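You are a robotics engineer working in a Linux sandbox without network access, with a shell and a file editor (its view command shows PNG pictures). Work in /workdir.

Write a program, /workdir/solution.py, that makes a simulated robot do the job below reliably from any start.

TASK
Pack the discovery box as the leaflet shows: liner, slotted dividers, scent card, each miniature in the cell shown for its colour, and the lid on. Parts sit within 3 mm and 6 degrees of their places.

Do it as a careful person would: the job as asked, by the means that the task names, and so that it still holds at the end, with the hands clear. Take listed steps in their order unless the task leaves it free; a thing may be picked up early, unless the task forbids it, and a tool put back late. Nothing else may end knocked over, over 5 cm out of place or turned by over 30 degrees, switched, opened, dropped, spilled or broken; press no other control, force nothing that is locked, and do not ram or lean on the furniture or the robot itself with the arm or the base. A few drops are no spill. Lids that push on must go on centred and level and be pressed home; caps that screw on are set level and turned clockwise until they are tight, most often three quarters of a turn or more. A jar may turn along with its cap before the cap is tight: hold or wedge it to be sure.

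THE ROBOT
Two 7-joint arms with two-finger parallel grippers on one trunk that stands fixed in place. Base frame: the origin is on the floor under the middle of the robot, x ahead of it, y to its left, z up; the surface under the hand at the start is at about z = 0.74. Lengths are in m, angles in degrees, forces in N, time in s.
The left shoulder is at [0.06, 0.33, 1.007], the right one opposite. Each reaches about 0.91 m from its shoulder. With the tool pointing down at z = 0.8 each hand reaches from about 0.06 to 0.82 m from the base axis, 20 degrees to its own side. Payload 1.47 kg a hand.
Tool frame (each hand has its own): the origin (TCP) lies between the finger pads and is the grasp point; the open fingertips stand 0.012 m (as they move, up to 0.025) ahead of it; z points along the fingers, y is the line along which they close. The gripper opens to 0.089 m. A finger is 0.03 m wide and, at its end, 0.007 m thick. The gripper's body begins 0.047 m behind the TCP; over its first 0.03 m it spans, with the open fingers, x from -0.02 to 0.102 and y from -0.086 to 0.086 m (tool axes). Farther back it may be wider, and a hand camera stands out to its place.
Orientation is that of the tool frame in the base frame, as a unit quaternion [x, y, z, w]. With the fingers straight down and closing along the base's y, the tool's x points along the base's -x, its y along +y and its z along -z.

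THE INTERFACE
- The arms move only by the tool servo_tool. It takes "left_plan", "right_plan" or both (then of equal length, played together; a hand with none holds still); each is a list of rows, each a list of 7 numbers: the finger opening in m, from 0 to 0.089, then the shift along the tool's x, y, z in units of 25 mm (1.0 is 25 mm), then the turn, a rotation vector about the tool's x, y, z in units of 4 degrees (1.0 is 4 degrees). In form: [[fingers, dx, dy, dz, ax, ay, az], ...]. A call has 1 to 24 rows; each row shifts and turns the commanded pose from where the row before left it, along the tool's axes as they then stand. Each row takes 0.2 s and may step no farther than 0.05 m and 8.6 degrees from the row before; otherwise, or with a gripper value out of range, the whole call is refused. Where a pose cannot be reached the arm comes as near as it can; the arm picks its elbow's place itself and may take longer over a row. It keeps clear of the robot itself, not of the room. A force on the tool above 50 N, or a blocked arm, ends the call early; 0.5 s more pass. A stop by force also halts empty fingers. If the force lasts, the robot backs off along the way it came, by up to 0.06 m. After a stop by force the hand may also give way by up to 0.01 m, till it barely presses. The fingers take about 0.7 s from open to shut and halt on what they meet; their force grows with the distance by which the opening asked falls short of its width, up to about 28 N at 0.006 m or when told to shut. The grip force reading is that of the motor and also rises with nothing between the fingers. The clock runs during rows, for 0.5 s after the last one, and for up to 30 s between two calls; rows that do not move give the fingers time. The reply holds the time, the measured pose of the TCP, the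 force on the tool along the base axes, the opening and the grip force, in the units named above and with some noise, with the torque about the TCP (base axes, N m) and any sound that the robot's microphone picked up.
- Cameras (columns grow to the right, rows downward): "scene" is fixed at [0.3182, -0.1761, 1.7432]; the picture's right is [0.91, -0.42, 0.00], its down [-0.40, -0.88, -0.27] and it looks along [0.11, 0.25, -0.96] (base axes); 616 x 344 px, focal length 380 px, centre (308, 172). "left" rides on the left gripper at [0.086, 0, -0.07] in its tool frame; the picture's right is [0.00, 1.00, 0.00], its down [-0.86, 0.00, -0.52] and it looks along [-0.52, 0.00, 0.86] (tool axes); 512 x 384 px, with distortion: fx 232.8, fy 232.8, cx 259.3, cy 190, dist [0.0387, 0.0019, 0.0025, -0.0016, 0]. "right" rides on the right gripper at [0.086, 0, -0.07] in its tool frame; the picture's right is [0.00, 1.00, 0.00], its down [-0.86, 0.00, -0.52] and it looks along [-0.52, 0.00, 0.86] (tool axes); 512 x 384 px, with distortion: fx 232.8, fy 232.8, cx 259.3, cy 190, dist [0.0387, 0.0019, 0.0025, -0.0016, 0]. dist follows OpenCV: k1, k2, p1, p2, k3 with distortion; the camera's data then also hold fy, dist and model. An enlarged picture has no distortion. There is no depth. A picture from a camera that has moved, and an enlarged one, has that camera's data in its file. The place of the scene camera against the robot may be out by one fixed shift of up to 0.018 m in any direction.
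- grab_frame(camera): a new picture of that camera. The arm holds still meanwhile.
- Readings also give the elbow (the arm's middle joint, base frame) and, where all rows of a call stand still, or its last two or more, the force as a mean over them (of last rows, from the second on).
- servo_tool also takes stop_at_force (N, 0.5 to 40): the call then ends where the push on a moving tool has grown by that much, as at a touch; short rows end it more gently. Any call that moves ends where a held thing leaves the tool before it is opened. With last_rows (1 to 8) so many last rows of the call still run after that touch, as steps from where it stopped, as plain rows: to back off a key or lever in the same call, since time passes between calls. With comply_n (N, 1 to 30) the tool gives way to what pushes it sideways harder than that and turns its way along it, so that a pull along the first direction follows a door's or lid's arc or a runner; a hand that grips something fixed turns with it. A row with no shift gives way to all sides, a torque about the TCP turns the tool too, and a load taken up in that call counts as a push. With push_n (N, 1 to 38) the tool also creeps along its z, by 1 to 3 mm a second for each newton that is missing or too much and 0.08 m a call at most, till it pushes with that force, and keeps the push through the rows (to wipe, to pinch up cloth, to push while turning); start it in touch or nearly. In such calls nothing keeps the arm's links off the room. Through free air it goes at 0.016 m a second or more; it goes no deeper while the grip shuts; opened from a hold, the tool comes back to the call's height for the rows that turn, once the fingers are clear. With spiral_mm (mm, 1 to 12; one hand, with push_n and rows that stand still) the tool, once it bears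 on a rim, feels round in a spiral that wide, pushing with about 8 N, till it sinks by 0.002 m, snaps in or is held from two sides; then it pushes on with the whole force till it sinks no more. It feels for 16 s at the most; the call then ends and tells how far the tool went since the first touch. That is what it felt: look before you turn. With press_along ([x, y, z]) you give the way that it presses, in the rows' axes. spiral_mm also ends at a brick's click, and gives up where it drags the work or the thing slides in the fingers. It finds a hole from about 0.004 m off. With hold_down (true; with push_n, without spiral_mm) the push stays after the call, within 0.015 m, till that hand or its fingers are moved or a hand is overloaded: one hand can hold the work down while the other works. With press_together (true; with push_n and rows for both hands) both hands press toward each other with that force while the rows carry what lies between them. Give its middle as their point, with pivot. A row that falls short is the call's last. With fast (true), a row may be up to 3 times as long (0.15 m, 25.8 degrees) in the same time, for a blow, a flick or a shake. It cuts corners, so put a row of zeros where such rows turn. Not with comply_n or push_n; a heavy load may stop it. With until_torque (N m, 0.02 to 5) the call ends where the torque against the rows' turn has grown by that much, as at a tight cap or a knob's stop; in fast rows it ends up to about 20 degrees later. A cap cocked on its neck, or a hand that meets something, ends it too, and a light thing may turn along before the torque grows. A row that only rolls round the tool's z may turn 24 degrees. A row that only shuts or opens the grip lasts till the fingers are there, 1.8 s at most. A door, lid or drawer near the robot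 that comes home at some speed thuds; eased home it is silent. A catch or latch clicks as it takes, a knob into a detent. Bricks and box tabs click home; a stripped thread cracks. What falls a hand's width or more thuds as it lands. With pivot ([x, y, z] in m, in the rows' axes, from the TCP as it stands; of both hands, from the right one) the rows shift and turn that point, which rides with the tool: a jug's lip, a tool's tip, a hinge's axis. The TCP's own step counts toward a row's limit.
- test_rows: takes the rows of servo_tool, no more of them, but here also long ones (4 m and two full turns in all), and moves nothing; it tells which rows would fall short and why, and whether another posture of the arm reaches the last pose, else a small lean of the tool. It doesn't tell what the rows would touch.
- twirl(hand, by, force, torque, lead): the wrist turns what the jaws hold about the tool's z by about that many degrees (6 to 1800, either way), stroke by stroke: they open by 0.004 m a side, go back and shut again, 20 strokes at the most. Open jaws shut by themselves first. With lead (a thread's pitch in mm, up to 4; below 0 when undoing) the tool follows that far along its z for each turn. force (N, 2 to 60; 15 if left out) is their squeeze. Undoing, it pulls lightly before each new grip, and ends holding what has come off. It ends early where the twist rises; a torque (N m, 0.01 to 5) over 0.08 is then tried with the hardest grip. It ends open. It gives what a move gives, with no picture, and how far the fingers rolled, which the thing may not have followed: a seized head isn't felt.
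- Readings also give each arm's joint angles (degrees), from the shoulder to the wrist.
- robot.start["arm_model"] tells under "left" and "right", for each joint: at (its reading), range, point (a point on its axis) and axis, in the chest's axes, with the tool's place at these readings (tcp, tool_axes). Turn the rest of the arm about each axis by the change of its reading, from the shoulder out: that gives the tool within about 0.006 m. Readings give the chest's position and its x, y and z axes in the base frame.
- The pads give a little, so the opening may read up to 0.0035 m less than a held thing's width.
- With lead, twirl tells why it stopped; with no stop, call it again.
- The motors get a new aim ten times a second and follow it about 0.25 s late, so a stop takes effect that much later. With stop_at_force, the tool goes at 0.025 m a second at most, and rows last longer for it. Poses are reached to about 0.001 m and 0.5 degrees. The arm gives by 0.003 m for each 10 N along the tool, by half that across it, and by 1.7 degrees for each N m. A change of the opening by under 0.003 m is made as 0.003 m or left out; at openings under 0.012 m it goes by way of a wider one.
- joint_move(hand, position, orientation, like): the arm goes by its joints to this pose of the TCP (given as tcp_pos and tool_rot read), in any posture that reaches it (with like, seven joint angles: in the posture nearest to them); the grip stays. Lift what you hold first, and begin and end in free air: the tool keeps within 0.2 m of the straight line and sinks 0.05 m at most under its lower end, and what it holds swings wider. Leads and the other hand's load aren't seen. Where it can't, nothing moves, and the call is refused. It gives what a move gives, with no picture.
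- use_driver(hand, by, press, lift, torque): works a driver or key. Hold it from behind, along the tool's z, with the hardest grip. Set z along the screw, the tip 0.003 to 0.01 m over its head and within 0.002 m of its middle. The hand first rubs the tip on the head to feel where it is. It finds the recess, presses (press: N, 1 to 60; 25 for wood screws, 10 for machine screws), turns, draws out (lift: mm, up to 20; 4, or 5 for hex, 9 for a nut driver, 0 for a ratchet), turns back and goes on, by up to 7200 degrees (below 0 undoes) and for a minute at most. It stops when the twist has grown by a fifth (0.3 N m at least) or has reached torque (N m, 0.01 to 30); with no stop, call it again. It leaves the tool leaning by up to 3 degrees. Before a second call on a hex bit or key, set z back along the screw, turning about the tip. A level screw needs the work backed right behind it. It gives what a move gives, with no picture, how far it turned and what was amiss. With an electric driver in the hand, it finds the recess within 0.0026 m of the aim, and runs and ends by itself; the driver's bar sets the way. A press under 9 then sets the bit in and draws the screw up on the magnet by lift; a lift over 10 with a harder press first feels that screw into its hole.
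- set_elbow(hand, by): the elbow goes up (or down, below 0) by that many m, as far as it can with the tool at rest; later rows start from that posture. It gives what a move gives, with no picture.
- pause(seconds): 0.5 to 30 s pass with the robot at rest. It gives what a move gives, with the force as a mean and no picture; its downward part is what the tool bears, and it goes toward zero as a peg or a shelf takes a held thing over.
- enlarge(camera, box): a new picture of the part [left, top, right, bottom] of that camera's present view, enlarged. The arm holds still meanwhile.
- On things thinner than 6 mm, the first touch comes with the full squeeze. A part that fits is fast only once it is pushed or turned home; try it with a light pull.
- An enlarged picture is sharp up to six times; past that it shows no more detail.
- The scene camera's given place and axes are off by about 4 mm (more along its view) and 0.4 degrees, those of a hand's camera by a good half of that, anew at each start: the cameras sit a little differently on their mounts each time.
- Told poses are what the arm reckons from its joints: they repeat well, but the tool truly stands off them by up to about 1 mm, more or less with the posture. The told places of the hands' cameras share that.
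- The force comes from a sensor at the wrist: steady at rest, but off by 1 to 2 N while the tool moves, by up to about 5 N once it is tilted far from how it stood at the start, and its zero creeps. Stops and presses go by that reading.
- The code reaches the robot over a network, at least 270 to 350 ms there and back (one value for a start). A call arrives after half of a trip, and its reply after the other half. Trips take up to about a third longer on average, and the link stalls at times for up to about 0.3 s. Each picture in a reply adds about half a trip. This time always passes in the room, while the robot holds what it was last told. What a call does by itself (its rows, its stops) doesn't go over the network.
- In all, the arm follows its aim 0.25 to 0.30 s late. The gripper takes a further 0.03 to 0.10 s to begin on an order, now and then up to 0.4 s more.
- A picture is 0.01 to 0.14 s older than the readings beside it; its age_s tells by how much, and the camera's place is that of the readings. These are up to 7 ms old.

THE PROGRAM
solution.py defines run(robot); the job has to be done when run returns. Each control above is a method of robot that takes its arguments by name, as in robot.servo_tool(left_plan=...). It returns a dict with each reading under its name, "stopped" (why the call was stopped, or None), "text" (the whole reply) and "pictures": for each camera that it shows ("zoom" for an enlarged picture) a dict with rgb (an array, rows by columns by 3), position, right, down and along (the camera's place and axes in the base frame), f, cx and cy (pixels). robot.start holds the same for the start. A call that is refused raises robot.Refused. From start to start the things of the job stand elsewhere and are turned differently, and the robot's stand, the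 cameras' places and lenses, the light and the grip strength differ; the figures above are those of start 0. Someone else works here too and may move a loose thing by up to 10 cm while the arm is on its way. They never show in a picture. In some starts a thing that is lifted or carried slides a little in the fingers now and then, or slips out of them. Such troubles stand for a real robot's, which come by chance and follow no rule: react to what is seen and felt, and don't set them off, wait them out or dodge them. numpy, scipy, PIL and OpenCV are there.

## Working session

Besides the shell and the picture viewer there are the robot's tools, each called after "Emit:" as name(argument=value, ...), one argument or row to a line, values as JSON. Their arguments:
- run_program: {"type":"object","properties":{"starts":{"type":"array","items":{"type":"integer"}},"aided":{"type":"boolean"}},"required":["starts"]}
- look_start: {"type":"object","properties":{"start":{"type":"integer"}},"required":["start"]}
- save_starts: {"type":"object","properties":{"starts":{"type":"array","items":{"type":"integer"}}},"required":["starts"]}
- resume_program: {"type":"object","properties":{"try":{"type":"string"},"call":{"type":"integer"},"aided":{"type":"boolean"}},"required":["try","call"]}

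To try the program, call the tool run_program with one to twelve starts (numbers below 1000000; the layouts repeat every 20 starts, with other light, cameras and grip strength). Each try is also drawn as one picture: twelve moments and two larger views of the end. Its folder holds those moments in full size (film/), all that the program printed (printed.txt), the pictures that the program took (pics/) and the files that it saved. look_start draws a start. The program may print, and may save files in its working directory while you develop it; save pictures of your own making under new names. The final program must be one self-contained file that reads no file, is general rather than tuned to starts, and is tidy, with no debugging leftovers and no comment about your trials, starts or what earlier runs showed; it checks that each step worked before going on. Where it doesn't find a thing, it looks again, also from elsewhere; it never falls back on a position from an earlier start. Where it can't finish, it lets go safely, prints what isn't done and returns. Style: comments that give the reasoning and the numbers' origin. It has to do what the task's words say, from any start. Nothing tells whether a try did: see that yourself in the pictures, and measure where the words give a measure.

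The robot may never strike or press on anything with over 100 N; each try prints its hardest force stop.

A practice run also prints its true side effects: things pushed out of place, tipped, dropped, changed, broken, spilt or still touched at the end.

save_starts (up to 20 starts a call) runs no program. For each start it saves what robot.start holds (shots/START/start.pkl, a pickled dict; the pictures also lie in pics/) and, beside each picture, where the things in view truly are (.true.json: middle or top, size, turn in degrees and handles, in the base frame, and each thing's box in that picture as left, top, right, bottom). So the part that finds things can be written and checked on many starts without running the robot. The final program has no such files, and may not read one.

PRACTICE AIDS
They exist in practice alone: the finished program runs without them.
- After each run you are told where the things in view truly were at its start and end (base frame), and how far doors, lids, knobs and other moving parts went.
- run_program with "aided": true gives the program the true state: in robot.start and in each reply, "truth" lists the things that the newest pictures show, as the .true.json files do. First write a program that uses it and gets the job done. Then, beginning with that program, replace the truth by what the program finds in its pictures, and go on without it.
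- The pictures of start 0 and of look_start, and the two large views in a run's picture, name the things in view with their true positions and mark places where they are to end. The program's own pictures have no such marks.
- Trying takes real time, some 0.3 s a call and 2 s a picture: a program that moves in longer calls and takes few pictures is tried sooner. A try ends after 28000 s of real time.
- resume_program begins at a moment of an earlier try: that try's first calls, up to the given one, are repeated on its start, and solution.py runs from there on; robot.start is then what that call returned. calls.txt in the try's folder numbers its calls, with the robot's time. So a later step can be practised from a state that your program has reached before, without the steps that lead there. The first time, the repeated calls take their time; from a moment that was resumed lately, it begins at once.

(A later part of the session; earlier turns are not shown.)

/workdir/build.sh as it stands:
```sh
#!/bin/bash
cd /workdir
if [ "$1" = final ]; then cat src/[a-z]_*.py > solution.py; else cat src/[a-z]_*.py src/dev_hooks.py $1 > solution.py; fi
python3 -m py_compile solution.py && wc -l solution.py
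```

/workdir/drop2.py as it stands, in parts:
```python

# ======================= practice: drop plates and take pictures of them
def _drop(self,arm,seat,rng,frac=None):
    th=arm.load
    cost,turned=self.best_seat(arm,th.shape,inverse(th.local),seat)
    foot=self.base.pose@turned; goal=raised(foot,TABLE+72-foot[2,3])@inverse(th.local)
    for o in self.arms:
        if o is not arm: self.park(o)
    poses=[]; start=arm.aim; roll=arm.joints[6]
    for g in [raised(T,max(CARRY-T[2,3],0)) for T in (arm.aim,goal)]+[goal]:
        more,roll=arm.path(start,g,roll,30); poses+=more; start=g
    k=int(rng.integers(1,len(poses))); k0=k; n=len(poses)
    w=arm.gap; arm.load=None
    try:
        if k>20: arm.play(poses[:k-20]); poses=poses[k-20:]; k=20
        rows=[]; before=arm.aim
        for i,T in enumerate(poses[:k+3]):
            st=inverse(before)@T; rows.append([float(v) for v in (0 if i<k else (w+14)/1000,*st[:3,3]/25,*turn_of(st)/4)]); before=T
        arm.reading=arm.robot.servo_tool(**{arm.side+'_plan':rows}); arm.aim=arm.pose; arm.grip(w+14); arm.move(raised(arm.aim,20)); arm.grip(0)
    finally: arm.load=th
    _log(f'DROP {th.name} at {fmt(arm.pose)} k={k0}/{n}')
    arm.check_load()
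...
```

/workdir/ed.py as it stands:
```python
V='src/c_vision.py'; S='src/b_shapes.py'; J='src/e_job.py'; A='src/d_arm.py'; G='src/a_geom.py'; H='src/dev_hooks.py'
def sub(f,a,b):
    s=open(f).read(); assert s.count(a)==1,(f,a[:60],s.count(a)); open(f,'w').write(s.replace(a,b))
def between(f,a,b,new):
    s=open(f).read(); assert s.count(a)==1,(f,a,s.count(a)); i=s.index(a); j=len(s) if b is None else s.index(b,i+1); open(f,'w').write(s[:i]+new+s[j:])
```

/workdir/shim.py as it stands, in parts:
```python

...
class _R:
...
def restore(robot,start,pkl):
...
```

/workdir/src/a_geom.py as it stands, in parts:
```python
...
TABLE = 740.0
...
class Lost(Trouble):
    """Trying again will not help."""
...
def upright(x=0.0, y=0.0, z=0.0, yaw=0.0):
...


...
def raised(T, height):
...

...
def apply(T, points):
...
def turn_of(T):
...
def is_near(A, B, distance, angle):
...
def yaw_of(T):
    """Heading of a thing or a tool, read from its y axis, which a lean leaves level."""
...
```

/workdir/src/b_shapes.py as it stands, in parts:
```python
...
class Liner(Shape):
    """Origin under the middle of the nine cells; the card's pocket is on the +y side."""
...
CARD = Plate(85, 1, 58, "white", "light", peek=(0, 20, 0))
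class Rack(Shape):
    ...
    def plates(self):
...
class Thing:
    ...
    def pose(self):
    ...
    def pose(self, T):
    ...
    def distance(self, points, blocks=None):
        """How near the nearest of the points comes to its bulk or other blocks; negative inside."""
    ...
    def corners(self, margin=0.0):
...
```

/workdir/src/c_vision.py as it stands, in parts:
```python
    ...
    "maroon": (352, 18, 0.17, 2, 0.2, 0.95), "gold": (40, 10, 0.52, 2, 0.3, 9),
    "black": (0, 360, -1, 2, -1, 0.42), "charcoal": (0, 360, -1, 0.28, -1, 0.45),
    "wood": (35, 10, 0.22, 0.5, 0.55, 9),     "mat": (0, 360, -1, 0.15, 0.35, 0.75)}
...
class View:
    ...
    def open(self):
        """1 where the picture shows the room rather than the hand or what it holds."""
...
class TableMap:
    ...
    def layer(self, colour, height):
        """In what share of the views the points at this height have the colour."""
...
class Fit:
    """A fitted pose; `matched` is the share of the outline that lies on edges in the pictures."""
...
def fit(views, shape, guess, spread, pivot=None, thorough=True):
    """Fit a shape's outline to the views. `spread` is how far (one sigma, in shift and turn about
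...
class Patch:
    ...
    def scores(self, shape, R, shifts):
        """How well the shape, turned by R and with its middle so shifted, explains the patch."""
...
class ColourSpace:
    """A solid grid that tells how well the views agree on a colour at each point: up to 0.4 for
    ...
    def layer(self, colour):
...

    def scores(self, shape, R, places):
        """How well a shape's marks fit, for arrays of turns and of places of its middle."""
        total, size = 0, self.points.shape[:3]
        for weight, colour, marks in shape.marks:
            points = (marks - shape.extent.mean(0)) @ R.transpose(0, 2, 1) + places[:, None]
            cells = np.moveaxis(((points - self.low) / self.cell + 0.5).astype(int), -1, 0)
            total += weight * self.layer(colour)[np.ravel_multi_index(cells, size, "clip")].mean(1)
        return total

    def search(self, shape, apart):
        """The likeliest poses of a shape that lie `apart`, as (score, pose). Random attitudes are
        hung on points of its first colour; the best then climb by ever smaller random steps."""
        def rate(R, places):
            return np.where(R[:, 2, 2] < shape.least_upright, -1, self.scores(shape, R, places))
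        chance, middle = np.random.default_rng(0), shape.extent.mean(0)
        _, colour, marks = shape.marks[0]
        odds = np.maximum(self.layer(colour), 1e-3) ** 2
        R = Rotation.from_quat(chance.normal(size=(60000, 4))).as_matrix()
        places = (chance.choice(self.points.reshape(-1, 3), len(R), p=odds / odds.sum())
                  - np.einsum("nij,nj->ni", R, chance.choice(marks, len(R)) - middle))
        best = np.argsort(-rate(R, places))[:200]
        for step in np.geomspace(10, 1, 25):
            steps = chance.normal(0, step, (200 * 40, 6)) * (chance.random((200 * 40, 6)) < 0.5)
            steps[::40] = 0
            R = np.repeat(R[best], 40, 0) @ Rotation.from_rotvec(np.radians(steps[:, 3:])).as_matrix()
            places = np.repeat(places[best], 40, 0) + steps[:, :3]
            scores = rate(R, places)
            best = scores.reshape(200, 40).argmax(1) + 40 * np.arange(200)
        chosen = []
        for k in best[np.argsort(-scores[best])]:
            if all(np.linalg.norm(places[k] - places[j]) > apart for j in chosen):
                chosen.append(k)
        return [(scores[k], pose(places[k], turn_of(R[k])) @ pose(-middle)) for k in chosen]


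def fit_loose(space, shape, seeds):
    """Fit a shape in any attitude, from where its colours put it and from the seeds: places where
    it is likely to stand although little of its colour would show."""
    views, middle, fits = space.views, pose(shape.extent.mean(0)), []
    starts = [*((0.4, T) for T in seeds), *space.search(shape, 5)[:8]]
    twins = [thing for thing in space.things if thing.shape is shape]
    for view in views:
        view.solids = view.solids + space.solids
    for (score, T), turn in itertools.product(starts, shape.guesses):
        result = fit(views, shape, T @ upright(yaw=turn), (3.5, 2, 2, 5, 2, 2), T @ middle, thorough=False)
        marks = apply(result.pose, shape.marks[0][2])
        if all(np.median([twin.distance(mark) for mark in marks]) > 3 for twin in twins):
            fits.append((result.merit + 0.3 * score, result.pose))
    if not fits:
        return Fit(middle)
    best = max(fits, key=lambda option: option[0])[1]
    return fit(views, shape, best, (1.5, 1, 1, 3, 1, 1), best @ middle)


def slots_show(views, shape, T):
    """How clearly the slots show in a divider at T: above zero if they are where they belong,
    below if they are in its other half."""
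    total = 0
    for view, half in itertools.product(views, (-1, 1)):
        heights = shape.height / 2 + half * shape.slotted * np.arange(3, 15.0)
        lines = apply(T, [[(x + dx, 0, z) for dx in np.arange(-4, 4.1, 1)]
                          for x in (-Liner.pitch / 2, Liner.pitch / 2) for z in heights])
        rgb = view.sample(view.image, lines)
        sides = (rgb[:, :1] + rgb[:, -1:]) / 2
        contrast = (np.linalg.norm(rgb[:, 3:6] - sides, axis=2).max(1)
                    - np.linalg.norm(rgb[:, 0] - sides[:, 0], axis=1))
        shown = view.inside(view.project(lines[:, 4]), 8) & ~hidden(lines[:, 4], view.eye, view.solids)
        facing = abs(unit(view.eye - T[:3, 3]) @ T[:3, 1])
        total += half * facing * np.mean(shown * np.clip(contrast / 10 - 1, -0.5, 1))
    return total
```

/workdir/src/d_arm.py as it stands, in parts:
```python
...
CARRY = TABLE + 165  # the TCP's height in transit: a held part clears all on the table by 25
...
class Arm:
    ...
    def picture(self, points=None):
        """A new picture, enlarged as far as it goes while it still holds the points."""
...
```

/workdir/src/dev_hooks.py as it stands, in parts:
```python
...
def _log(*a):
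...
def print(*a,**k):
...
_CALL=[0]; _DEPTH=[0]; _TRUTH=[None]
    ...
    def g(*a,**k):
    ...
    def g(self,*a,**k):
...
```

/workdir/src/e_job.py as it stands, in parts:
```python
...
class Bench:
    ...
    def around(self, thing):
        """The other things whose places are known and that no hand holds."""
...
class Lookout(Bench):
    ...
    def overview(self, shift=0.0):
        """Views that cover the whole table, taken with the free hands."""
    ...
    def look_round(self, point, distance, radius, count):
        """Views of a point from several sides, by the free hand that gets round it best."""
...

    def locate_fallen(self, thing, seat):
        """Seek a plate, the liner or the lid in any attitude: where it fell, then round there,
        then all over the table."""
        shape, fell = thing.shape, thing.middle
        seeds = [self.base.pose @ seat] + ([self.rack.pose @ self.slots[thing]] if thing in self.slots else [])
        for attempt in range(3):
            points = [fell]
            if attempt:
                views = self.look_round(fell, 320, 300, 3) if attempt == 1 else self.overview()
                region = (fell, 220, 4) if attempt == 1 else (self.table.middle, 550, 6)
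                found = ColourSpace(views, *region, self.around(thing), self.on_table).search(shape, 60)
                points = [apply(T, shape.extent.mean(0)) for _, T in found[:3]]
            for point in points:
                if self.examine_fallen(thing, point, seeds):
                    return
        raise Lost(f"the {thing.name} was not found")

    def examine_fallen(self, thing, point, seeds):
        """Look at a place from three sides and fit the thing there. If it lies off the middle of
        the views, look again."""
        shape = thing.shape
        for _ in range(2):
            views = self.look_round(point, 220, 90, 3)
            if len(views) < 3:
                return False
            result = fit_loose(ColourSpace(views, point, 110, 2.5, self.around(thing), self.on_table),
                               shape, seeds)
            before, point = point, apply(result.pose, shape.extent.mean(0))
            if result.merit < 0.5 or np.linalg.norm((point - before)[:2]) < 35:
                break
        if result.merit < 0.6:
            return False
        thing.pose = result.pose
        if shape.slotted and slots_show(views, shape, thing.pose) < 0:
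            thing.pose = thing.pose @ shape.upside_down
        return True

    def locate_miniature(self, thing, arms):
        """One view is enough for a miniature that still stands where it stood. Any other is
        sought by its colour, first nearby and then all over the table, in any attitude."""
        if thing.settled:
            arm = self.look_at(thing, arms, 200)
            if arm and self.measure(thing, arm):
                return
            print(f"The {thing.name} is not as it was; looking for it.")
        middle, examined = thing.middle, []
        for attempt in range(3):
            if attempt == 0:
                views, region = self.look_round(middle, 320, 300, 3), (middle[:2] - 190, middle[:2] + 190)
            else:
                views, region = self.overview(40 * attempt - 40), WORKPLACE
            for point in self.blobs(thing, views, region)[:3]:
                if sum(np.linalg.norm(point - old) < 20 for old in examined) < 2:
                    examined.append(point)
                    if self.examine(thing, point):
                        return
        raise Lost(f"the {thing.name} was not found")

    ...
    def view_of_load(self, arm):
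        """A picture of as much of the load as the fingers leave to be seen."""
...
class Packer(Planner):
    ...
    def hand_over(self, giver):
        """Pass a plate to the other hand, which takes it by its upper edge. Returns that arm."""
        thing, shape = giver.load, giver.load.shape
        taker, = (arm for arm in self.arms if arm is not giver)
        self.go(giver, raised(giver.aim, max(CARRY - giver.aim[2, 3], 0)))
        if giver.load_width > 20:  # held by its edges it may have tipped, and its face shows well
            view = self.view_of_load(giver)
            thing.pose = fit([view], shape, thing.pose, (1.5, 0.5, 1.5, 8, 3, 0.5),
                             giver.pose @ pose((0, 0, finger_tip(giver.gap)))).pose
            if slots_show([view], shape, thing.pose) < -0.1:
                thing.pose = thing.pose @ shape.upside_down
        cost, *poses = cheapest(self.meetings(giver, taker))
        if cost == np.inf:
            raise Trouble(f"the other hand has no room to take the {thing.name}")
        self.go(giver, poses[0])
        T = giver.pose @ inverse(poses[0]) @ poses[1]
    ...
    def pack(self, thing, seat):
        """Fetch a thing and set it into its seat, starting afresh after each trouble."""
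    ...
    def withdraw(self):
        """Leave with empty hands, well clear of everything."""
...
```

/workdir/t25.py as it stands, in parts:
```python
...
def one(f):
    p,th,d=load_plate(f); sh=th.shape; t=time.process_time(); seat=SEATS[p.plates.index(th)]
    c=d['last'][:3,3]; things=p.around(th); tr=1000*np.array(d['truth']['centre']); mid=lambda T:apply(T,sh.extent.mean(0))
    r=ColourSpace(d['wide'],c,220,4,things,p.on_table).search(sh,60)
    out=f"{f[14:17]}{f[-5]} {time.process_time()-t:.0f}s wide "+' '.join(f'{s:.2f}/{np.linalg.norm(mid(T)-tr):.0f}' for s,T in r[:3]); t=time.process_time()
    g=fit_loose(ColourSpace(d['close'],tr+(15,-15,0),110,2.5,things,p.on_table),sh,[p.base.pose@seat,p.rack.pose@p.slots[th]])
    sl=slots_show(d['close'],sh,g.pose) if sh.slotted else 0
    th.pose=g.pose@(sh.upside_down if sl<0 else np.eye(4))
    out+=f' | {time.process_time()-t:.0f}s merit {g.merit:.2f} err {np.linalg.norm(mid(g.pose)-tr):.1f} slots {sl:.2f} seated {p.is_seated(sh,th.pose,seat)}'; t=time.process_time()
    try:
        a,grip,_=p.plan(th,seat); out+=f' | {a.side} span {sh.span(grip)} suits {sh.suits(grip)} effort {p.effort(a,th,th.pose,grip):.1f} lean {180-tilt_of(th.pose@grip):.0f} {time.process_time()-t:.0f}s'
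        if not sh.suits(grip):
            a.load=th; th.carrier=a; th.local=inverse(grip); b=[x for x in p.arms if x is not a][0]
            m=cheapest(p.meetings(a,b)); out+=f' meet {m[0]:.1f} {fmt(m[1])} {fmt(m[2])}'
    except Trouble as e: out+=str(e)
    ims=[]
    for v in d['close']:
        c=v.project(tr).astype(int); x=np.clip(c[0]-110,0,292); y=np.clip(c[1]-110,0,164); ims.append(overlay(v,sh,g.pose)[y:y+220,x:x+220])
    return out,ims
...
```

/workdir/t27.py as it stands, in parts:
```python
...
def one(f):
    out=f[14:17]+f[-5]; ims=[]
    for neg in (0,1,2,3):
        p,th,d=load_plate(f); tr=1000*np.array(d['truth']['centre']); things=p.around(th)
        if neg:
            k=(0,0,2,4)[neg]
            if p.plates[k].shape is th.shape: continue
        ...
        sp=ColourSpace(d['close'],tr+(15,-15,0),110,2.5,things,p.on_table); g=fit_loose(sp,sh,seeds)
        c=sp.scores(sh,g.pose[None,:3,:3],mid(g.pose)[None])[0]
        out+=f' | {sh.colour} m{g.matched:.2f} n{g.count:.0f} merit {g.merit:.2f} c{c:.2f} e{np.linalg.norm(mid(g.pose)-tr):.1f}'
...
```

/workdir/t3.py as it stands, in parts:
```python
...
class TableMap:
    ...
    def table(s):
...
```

View /workdir/v/a.png

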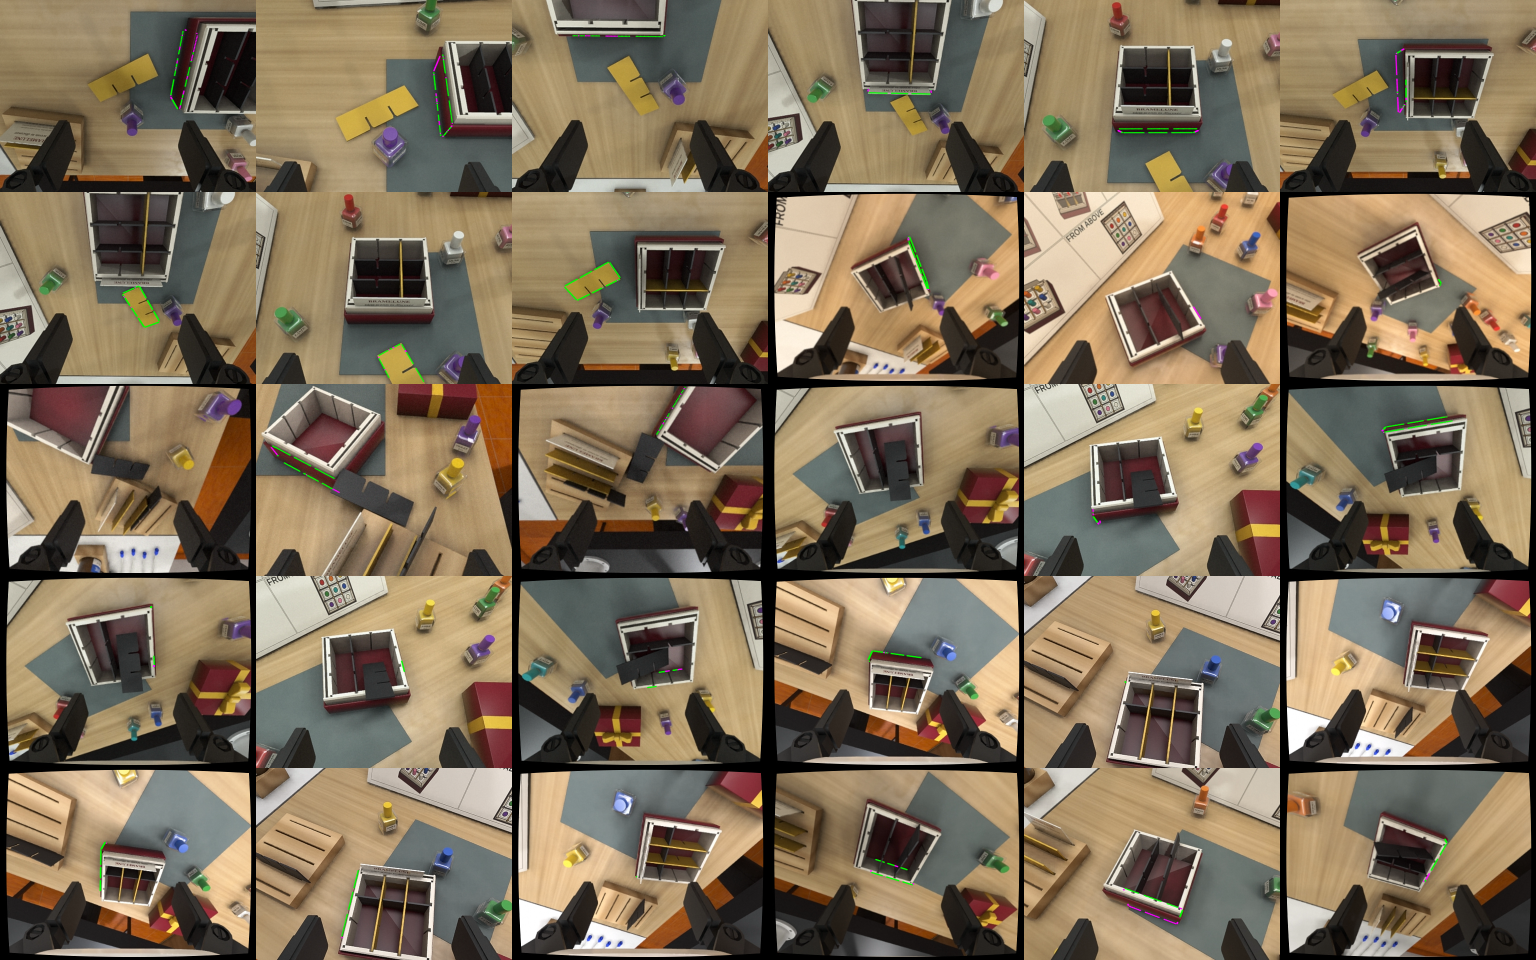

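```bash
cd /workdir && python3 - <<'EOF'
from ed import *
between(V,'    def scores(self, shape, R, places)','    def search(','''    def agreement(self, colour, points):
        """The mean over the last axis of an array of points."""
        cells = np.moveaxis(((points - self.low) / self.cell + 0.5).astype(int), -1, 0)
        return self.layer(colour)[np.ravel_multi_index(cells, self.points.shape[:3], "clip")].mean(-1)

''')
sub(V,'''            return np.where(R[:, 2, 2] < shape.least_upright, -1, self.scores(shape, R, places))
''','''            score = sum(weight * self.agreement(colour, (marks - middle) @ R.transpose(0, 2, 1) + places[:, None])
                        for weight, colour, marks in shape.marks)
            return np.where(R[:, 2, 2] < shape.least_upright, -1, score)
''')
sub(V,'''        """The likeliest poses of a shape that lie `apart`, as (score, pose). Random''','''        """The likeliest poses of a shape that lie `apart`, the best first. Random''')
sub(V,'return [(scores[k], pose(places[k], turn_of(R[k])) @ pose(-middle)) for k in chosen]','return [pose(places[k], turn_of(R[k])) @ pose(-middle) for k in chosen]')
sub(J,'for _, T in found[:3]]','for T in found[:3]]')
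between(V,'def fit_loose(','def slots_show','''def fit_loose(space, shape, seeds):
    """Fit a shape in any attitude, from where its colours put it and from the seeds: places where
    it may well stand although little of its colour would show. Other things have such edges too,
    so the colour counts toward the merit."""
    views, middle, (_, colour, marks) = space.views, pose(shape.extent.mean(0)), shape.marks[0]
    starts = [*seeds, *space.search(shape, 5)[:8]]
    twins = [thing for thing in space.things if thing.shape is shape]
    for view in views:
        view.solids = view.solids + space.solids

    def attempt(T, spread, thorough):
        result = fit(views, shape, T, spread, T @ middle, thorough)
        points = apply(result.pose, marks)
        expected = any(is_near(result.pose, seed, 10, 10) for seed in seeds)
        result.merit += 0.6 * max(space.agreement(colour, points), 0.2 if expected else -1)
        if any(np.median([twin.distance(point) for point in points]) < 3 for twin in twins):
            result.merit = 0
        return result
    best = max((attempt(T @ upright(yaw=turn), (3.5, 2, 2, 5, 2, 2), False)
                for T in starts for turn in shape.guesses), key=lambda result: result.merit)
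    return max(best, attempt(best.pose, (1.5, 1, 1, 3, 1, 1), True), key=lambda result: result.merit)


''')
sub('t27.py',"c=sp.scores(sh,g.pose[None,:3,:3],mid(g.pose)[None])[0]","c=sp.agreement(sh.marks[0][1],apply(g.pose,sh.marks[0][2]))")
sub('t25.py',"' '.join(f'{s:.2f}/{np.linalg.norm(mid(T)-tr):.0f}' for s,T in r[:3])","' '.join(f'{np.linalg.norm(mid(T)-tr):.0f}' for T in r[:3])")
EOF
OMP_NUM_THREADS=1 python3 t27.py
```

```text
3052 | gold m0.99 n160 merit 1.10 c0.37 e1.5 | black m0.58 n155 merit 0.61 c0.17 e84.5 | white m0.56 n26 merit 0.27 c-0.08 e179.9
3054 | white m0.85 n76 merit 0.79 c-0.40 e0.9 | black m0.72 n126 merit 0.61 c-0.01 e22.8 | gold m0.97 n132 merit 0.98 c0.24 e99.6
3081 | black m0.82 n155 merit 0.81 c0.15 e2.2 | gold m0.83 n75 merit 0.59 c-0.11 e47.5 | white m0.35 n51 merit 0.32 c0.12 e211.6
3130 | black m0.89 n112 merit 0.88 c0.04 e1.2 | gold m0.63 n18 merit 0.29 c-0.01 e180.2 | white m0.43 n42 merit 0.33 c0.06 e184.7
3140 | black m0.94 n119 merit 0.78 c-0.03 e1.4 | gold m0.74 n56 merit 0.54 c-0.02 e182.3 | white m0.57 n63 merit 0.30 c-0.22 e179.6
3141 | black m0.74 n144 merit 0.84 c0.31 e2.3 | gold m0.87 n56 merit 0.61 c-0.05 e101.9 | white m0.80 n18 merit 0.37 c-0.03 e186.1
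3151 | black m0.90 n158 merit 1.03 c0.39 e0.8 | gold m0.89 n57 merit 0.63 c-0.05 e78.8 | white m0.77 n50 merit 0.47 c-0.14 e59.1
3161 | black m0.99 n106 merit 0.69 c-0.23 e1.1 | gold m0.29 n75 merit 0.15 c-0.14 e176.7 | white m0.66 n82 merit 0.39 c-0.23 e113.6
3164 | white m0.86 n69 merit 0.78 c-0.43 e1.8 | black m0.62 n101 merit 0.44 c-0.13 e24.3 | gold m0.99 n49 merit 0.68 c-0.04 e69.2
3171 | black m0.93 n147 merit 0.98 c0.27 e2.0 | gold m0.69 n65 merit 0.50 c-0.05 e72.3 | white m0.74 n89 merit 0.47 c-0.22 e59.3
```

```bash
cd /workdir && python3 - <<'EOF'
from ed import *
sub(V,'"charcoal": (0, 360, -1, 0.28, -1, 0.45)','"charcoal": (0, 360, -1, 0.35, -1, 0.44)')
between(J,'    def locate_fallen(','    def locate_miniature(','''    def locate_fallen(self, thing, seat):
        """Seek a plate, the liner or the lid in any attitude: where it fell, then round there,
        then all over the table. A clear fit ends the search; else the best one counts."""
        shape, fell, best = thing.shape, thing.middle, Fit(None)
        seeds = [self.base.pose @ seat @ upright(yaw=turn) for turn in (0, 180)]
        if thing in self.slots:
            seeds.append(self.rack.pose @ self.slots[thing])
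        for attempt in range(3):
            points = [fell]
            if attempt:
                views = self.look_round(fell, 320, 300, 3) if attempt == 1 else self.overview()
                region = (fell, 220, 4) if attempt == 1 else (self.table.middle, 550, 6)
                found = ColourSpace(views, *region, self.around(thing), self.on_table).search(shape, 60)
                points = [apply(T, shape.extent.mean(0)) for T in found[:3]]
            for point in points:
                best = max(best, self.examine_fallen(thing, point, seeds), key=lambda result: result.merit)
                if best.merit > 0.74 - 0.05 * attempt:
                    thing.pose = best.pose
                    return
        raise Lost(f"the {thing.name} was not found")

    def examine_fallen(self, thing, point, seeds):
        """Look at a place from three sides and fit the thing there. If it lies off the middle of
        the views, look again."""
        shape = thing.shape
        for _ in range(2):
            views = self.look_round(point, 220, 90, 3)
            if len(views) < 3:
                return Fit(None)
            result = fit_loose(ColourSpace(views, point, 110, 2.5, self.around(thing), self.on_table),
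                               shape, seeds)
            before, point = point, apply(result.pose, shape.extent.mean(0))
            if result.merit < 0.6 or np.linalg.norm((point - before)[:2]) < 40:
                break
        if shape.slotted and slots_show(views, shape, result.pose) < 0:
            result.pose = result.pose @ shape.upside_down
        return result

''')
EOF
OMP_NUM_THREADS=1 python3 t27.py
cat shim.py > rec.py; cat >> rec.py <<'EOF'
def run(robot):
    s=robot.start; best=None
    import glob
    for f in glob.glob('/workdir/runs/017*/plate*.pkl'):
        if CASES.get(f[23:26]+f[-5])==round(s['time']): best=f
    p=restore(robot,int(best[23:26]),best[9:]); th=p.lost
    th.pose=upright(*p.d['last'][:2,3],TABLE,yaw_of(p.d['last'])); th.settled=False
    SEATS=[upright(0,16.5),upright(0,-16.5),upright(16.5,yaw=90),upright(-16.5,yaw=90),upright(0,np.mean(Liner.pocket))]
    try: p.pack(th,SEATS[p.plates.index(th)]); print('packed',th.name)
    except Trouble as e: print('Not done',e)
    p.withdraw()
EOF
for s in 305:151 308:115 314:120 315:122 316:116 317:125; do grep "^${s#*:} " runs/017_start${s%:*}/calls.txt; done; grep -A12 "DROP second" runs/017_start314/log.txt | grep -E " c[0-9]+" | cut -c1-80
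```

```text
3052 | gold m0.99 n160 merit 1.10 c0.37 e1.5 | black m0.62 n125 merit 0.54 c-0.00 e87.9 | white m0.56 n26 merit 0.27 c-0.08 e179.9
3054 | white m0.85 n76 merit 0.79 c-0.40 e0.9 | black m0.91 n74 merit 0.65 c-0.12 e64.4 | gold m0.97 n132 merit 0.98 c0.24 e99.6
3081 | black m0.82 n155 merit 0.89 c0.28 e1.8 | gold m0.83 n75 merit 0.59 c-0.11 e47.5 | white m0.35 n51 merit 0.32 c0.12 e211.6
3130 | black m0.85 n134 merit 0.86 c0.18 e2.3 | gold m0.63 n18 merit 0.29 c-0.01 e180.2 | white m0.43 n42 merit 0.33 c0.06 e184.7
3140 | black m0.95 n106 merit 0.86 c0.11 e1.5 | gold m0.74 n56 merit 0.54 c-0.02 e182.3 | white m0.57 n63 merit 0.30 c-0.22 e179.6
3141 | black m0.75 n144 merit 0.84 c0.29 e2.3 | gold m0.87 n56 merit 0.61 c-0.05 e101.9 | white m0.80 n18 merit 0.37 c-0.03 e186.1
3151 | black m0.90 n158 merit 1.03 c0.39 e0.8 | gold m0.89 n57 merit 0.63 c-0.05 e78.8 | white m0.77 n50 merit 0.47 c-0.14 e59.1
3161 | black m0.99 n106 merit 0.87 c0.06 e1.1 | gold m0.29 n75 merit 0.15 c-0.14 e176.7 | white m0.66 n82 merit 0.39 c-0.23 e113.6
3164 | white m0.86 n69 merit 0.78 c-0.43 e1.8 | black m0.68 n110 merit 0.52 c-0.10 e25.9 | gold m0.99 n49 merit 0.68 c-0.04 e69.2
3171 | black m0.92 n146 merit 1.01 c0.32 e2.0 | gold m0.69 n65 merit 0.50 c-0.05 e72.3 | white m0.74 n89 merit 0.47 c-0.22 e59.3
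151 399.7 s enlarge
115 320.3 s joint_move
120 340.4 s grab_frame
122 371.2 s servo_tool
116 326.5 s enlarge
125 354.7 s servo_tool
   joint_move [-14.3, -39.4, -0.3, 135.6, 0.0, 83.9, -14.5] [0.3299, 0.3999, 1.0
locate rack  c120
pick left first yellow divider  c122 j=[-18, -6, 29, 133, 3, 51, 8] [472.2 251.0
   feel l 835>802 short=0.0 err=[-0.1, -0.4, -0.3] dF=[0.3, -0.5, -0.1] gap=10.9
```

```bash
cd /workdir && echo "CASES={'3052':400,'3081':320,'3141':340,'3151':371,'3161':326,'3171':355}" >> rec.py && python3 - <<'EOF'
from ed import *
sub('rec.py',"if CASES.get(f[23:26]+f[-5])==round(s['time']): best=f","if abs(CASES.get(f[23:26]+f[-5],0)-s['time'])<1.5: best=f")
EOF
./build.sh rec.py
```

```text
2259 solution.py
```

Emit:
resume_program(
  try="017_start305",
  call=151,
)

```text
start 305: the program ran to its end; ended at 537 s after 47 calls; force stops 0; side effects: none; picture: runs/022_start305/film.png
truly, at the start (base frame, m): discovery box middle [0.58, 0.019, 0.757], turned 0.0 degrees; grooved liner middle [0.629, 0.227, 0.761], turned 48.0 degrees; black divider middle [0.364, 0.312, 0.77], turned -99.0 degrees; yellow divider middle [0.424, 0.302, 0.77], turned -99.0 degrees; black divider middle [0.394, 0.307, 0.77], turned -99.0 degrees; yellow divider middle [0.453, 0.298, 0.77], turned -99.0 degrees; scent card middle [0.483, 0.293, 0.773], turned -99.0 degrees; red miniature middle [0.643, -0.112, 0.768], turned 61.0 degrees; orange miniature middle [0.575, -0.302, 0.768], turned 151.0 degrees; yellow miniature middle [0.374, 0.0, 0.768], turned 83.0 degrees; green miniature middle [0.708, 0.087, 0.768], turned -135.0 degrees; teal miniature middle [0.509, -0.202, 0.768], turned 170.0 degrees; blue miniature middle [0.567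, -0.359, 0.768], turned 44.0 degrees; purple miniature middle [0.503, 0.146, 0.77], turned -46.0 degrees; pink miniature middle [0.388, -0.062, 0.768], turned 5.0 degrees; white miniature middle [0.484, -0.03, 0.77], turned 8.0 degrees
truly, at the end (base frame, m): discovery box middle [0.58, 0.019, 0.757], turned 0.0 degrees; grooved liner middle [0.58, 0.019, 0.766], turned 0.0 degrees; black divider middle [0.58, 0.032, 0.764], turned 0.0 degrees; yellow divider middle [0.596, 0.016, 0.764], turned -90.0 degrees; black divider middle [0.58, -0.001, 0.764], turned 0.0 degrees; yellow divider middle [0.453, 0.298, 0.77], turned -99.0 degrees; scent card middle [0.483, 0.293, 0.773], turned -99.0 degrees; red miniature middle [0.643, -0.112, 0.768], turned 61.0 degrees; orange miniature middle [0.575, -0.302, 0.768], turned 151.0 degrees; yellow miniature middle [0.374, 0.0, 0.768], turned 83.0 degrees; green miniature middle [0.708, 0.087, 0.768], turned -135.0 degrees; teal miniature middle [0.509, -0.202, 0.768], turned 170.0 degrees; blue miniature middle [0.567, -0.359, 0.768], turned 44.0 degrees; purple miniature middle [0.503, 0.146, 0.77], turned -46.0 degrees; pink miniature middle [0.388, -0.062, 0.768], turned 5.0 degrees; white miniature middle [0.484, -0.03, 0.77], turned 8.0 degrees
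packed first yellow divider
```

```bash
cd /workdir && cut -c1-200 runs/022_start305/log.txt
```

```text
pack first yellow divider  c0
locate_fallen first yellow divider  c0
examine_fallen first yellow divider   c0
   loose001 Plate m=0.99 n=138 [572.7 171.1 741.8 yaw 12.5 tilt 89.7] d=[-0.0, 0.0, 0.0, -0.0, 0.0, 0.0] merit 1.06 mid [557. 163. 742.] slots -3.38
   loose002 Plate m=0.99 n=160 [572.5 170.5 741.9 yaw 172.8 tilt 89.5] d=[0.0, 0.0, 0.0, -0.0, 0.0, -0.0] merit 1.11 mid [557. 162. 742.] slots -3.97
   plan left span 36 tool [567.1 143.0 768.1 yaw 118.2 tilt 0.9] effort 0.1 place None 0s
pick left first yellow divider  c14 j=[137, -54, -99, 108, -57, 73, -33] [556.8 148.7 867.4 yaw 90.4 tilt 0.3]
   feel l 834>768 short=0.0 err=[1.0, -0.8, 1.7] dF=[0.2, -0.1, 0.2] gap=45.6 c17
   feel l 768>764 short=1.7 err=[1.0, -0.7, 1.7] dF=[-0.5, 0.0, 0.4] gap=45.6 c18
   feel l 766>786 short=0.0 err=[-0.1, -0.4, -0.7] dF=[-1.9, 0.5, -2.4] gap=36.0 c20
hand_over left c20 j=[144, -57, -112, 107, -60, 63, -5] [568.0 141.9 785.1 yaw 118.2 tilt 0.8]
   fit003 Plate m=0.61 n=36 [540.9 154.7 880.8 yaw 13.5 tilt 89.6] d=[-0.7, -0.0, -0.43, 0.25, 0.77, -0.0] 
   feel r 994>964 short=0.0 err=[0.5, 0.6, 1.1] dF=[0.0, -0.2, -0.4] gap=15.6 c26
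line_up right  c29 j=[24, 30, -7, 85, 43, 95, -12] [485.6 -6.7 965.5 yaw -169.2 tilt 48.6]
   fit004 Liner m=0.99 n=193 [579.4 15.9 746.6 yaw -0.3 tilt 0.2] d=[-1.07, -0.41, 0.04, 0.27, -0.01, 0.04] 
   fit005 Plate m=0.99 n=86 [597.0 16.2 811.4 yaw 89.7 tilt 0.3] d=[-0.12, 0.06, -0.09, 0.02, -0.21, -0.0] 
   feel r 840>831 short=0.0 err=[0.2, -0.1, -0.4] dF=[-0.1, 0.3, 0.0] gap=2.0 c39
   feel r 831>807 short=0.0 err=[-0.3, -0.0, -0.6] dF=[0.0, -0.5, 0.2] gap=2.0 c40
   fit006 Liner m=1.00 n=144 [579.2 15.9 746.6 yaw -0.3 tilt 0.2] d=[-0.26, 0.02, 0.01, -0.0, -0.01, 0.01] 
press right first yellow divider c43 j=[39, 43, -6, 77, 5, 60, -58] [595.9 36.0 836.6 yaw -90.3 tilt 0.3]
   feel r 827>801 short=5.1 err=[0.1, 0.5, 5.1] dF=[-0.2, -0.1, 1.2] gap=0.0 c45
>> packed first yellow divider
```

```bash
cd /workdir && python3 - <<'EOF'
from ed import *
sub(J,'view = self.view_of_load(giver)\n            thing.pose','view = giver.picture(thing.corners(8))\n            thing.pose')
s=open('drop2.py').read()
s=s[:s.index('_D={}')].replace('# ======================= practice: drop plates and take pictures of them','# ======================= practice: drop things on purpose')
s=s.replace("rows.append([float(v) for v in (0 if i<k else (w+14)/1000,","rows.append([float(v) for v in (0 if i<k else (w+14)/1000,")
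s=s.replace("for g in [raised(T,max(CARRY-T[2,3],0)) for T in (arm.aim,goal)]+[goal]:","for g in [raised(T,max(CARRY-T[2,3],0)) for T in (arm.aim,goal)]+[goal@pose(th.shape.peek)]:")
s+='''
_D={'done':set()}
def _state(self,name,thing,seat):
    pickle.dump(dict(name=thing.name,seat=seat,call=_CALL[0],last=thing.pose,base=self.base.name,table=(self.table.pose,self.table.shape.extent),bare=self.bare,mounts=[a.mount_error for a in self.arms],things={t.name:(t.pose,getattr(t.carrier,'name',None)) for t in self.things if t.known},start=self.left.robot.start),open(name,'wb'))
_insert=Packer.insert
def insert(self,arm,seat):
    th=arm.load; rng=_D.setdefault('rng',np.random.default_rng(int(abs(self.box.pose[0,3])*1000)))
    if th.name not in _D['done']:
        _D['done'].add(th.name)
        if rng.random()<ODDS.get(type(th.shape).__name__ if th.shape is not CARD else 'Card',0):
            try: _drop(self,arm,seat,rng)
            finally: _state(self,f'state{_CALL[0]}.pkl',th,seat)
    return _insert(self,arm,seat)
Packer.insert=insert
_pack=Packer.pack
def pack(self,thing,seat):
    if isinstance(thing.shape,Miniature) and 'Miniature' not in ODDS: return
    if thing.shape is CARD:
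        try: return _pack(self,thing,seat)
        except Lost as e: print('card given up',e); return
    return _pack(self,thing,seat)
Packer.pack=pack
_cc=Packer.check_cells
Packer.check_cells=lambda self,c:_cc(self,c) if 'Miniature' in ODDS else None
_ef=Packer.examine_fallen
def examine_fallen(self,thing,*a):
    r=_ef(self,thing,*a)
    _log('   TRUE',[(t['centre'],t['yaw'],t['tilt']) for t in _TRUTH[0] or [] if t['name'].split()[-2:]==thing.name.split()[-2:] or (thing.name in('lid','liner') and thing.name in t['name'])])
    return r
Packer.examine_fallen=examine_fallen
ODDS=dict(Plate=0.8,Card=0.6,Liner=0.5,Lid=1)
'''
open('drop3.py','w').write(s)
EOF
./build.sh drop3.py; cp -r src old/src_022
```

```text
2279 solution.py
```

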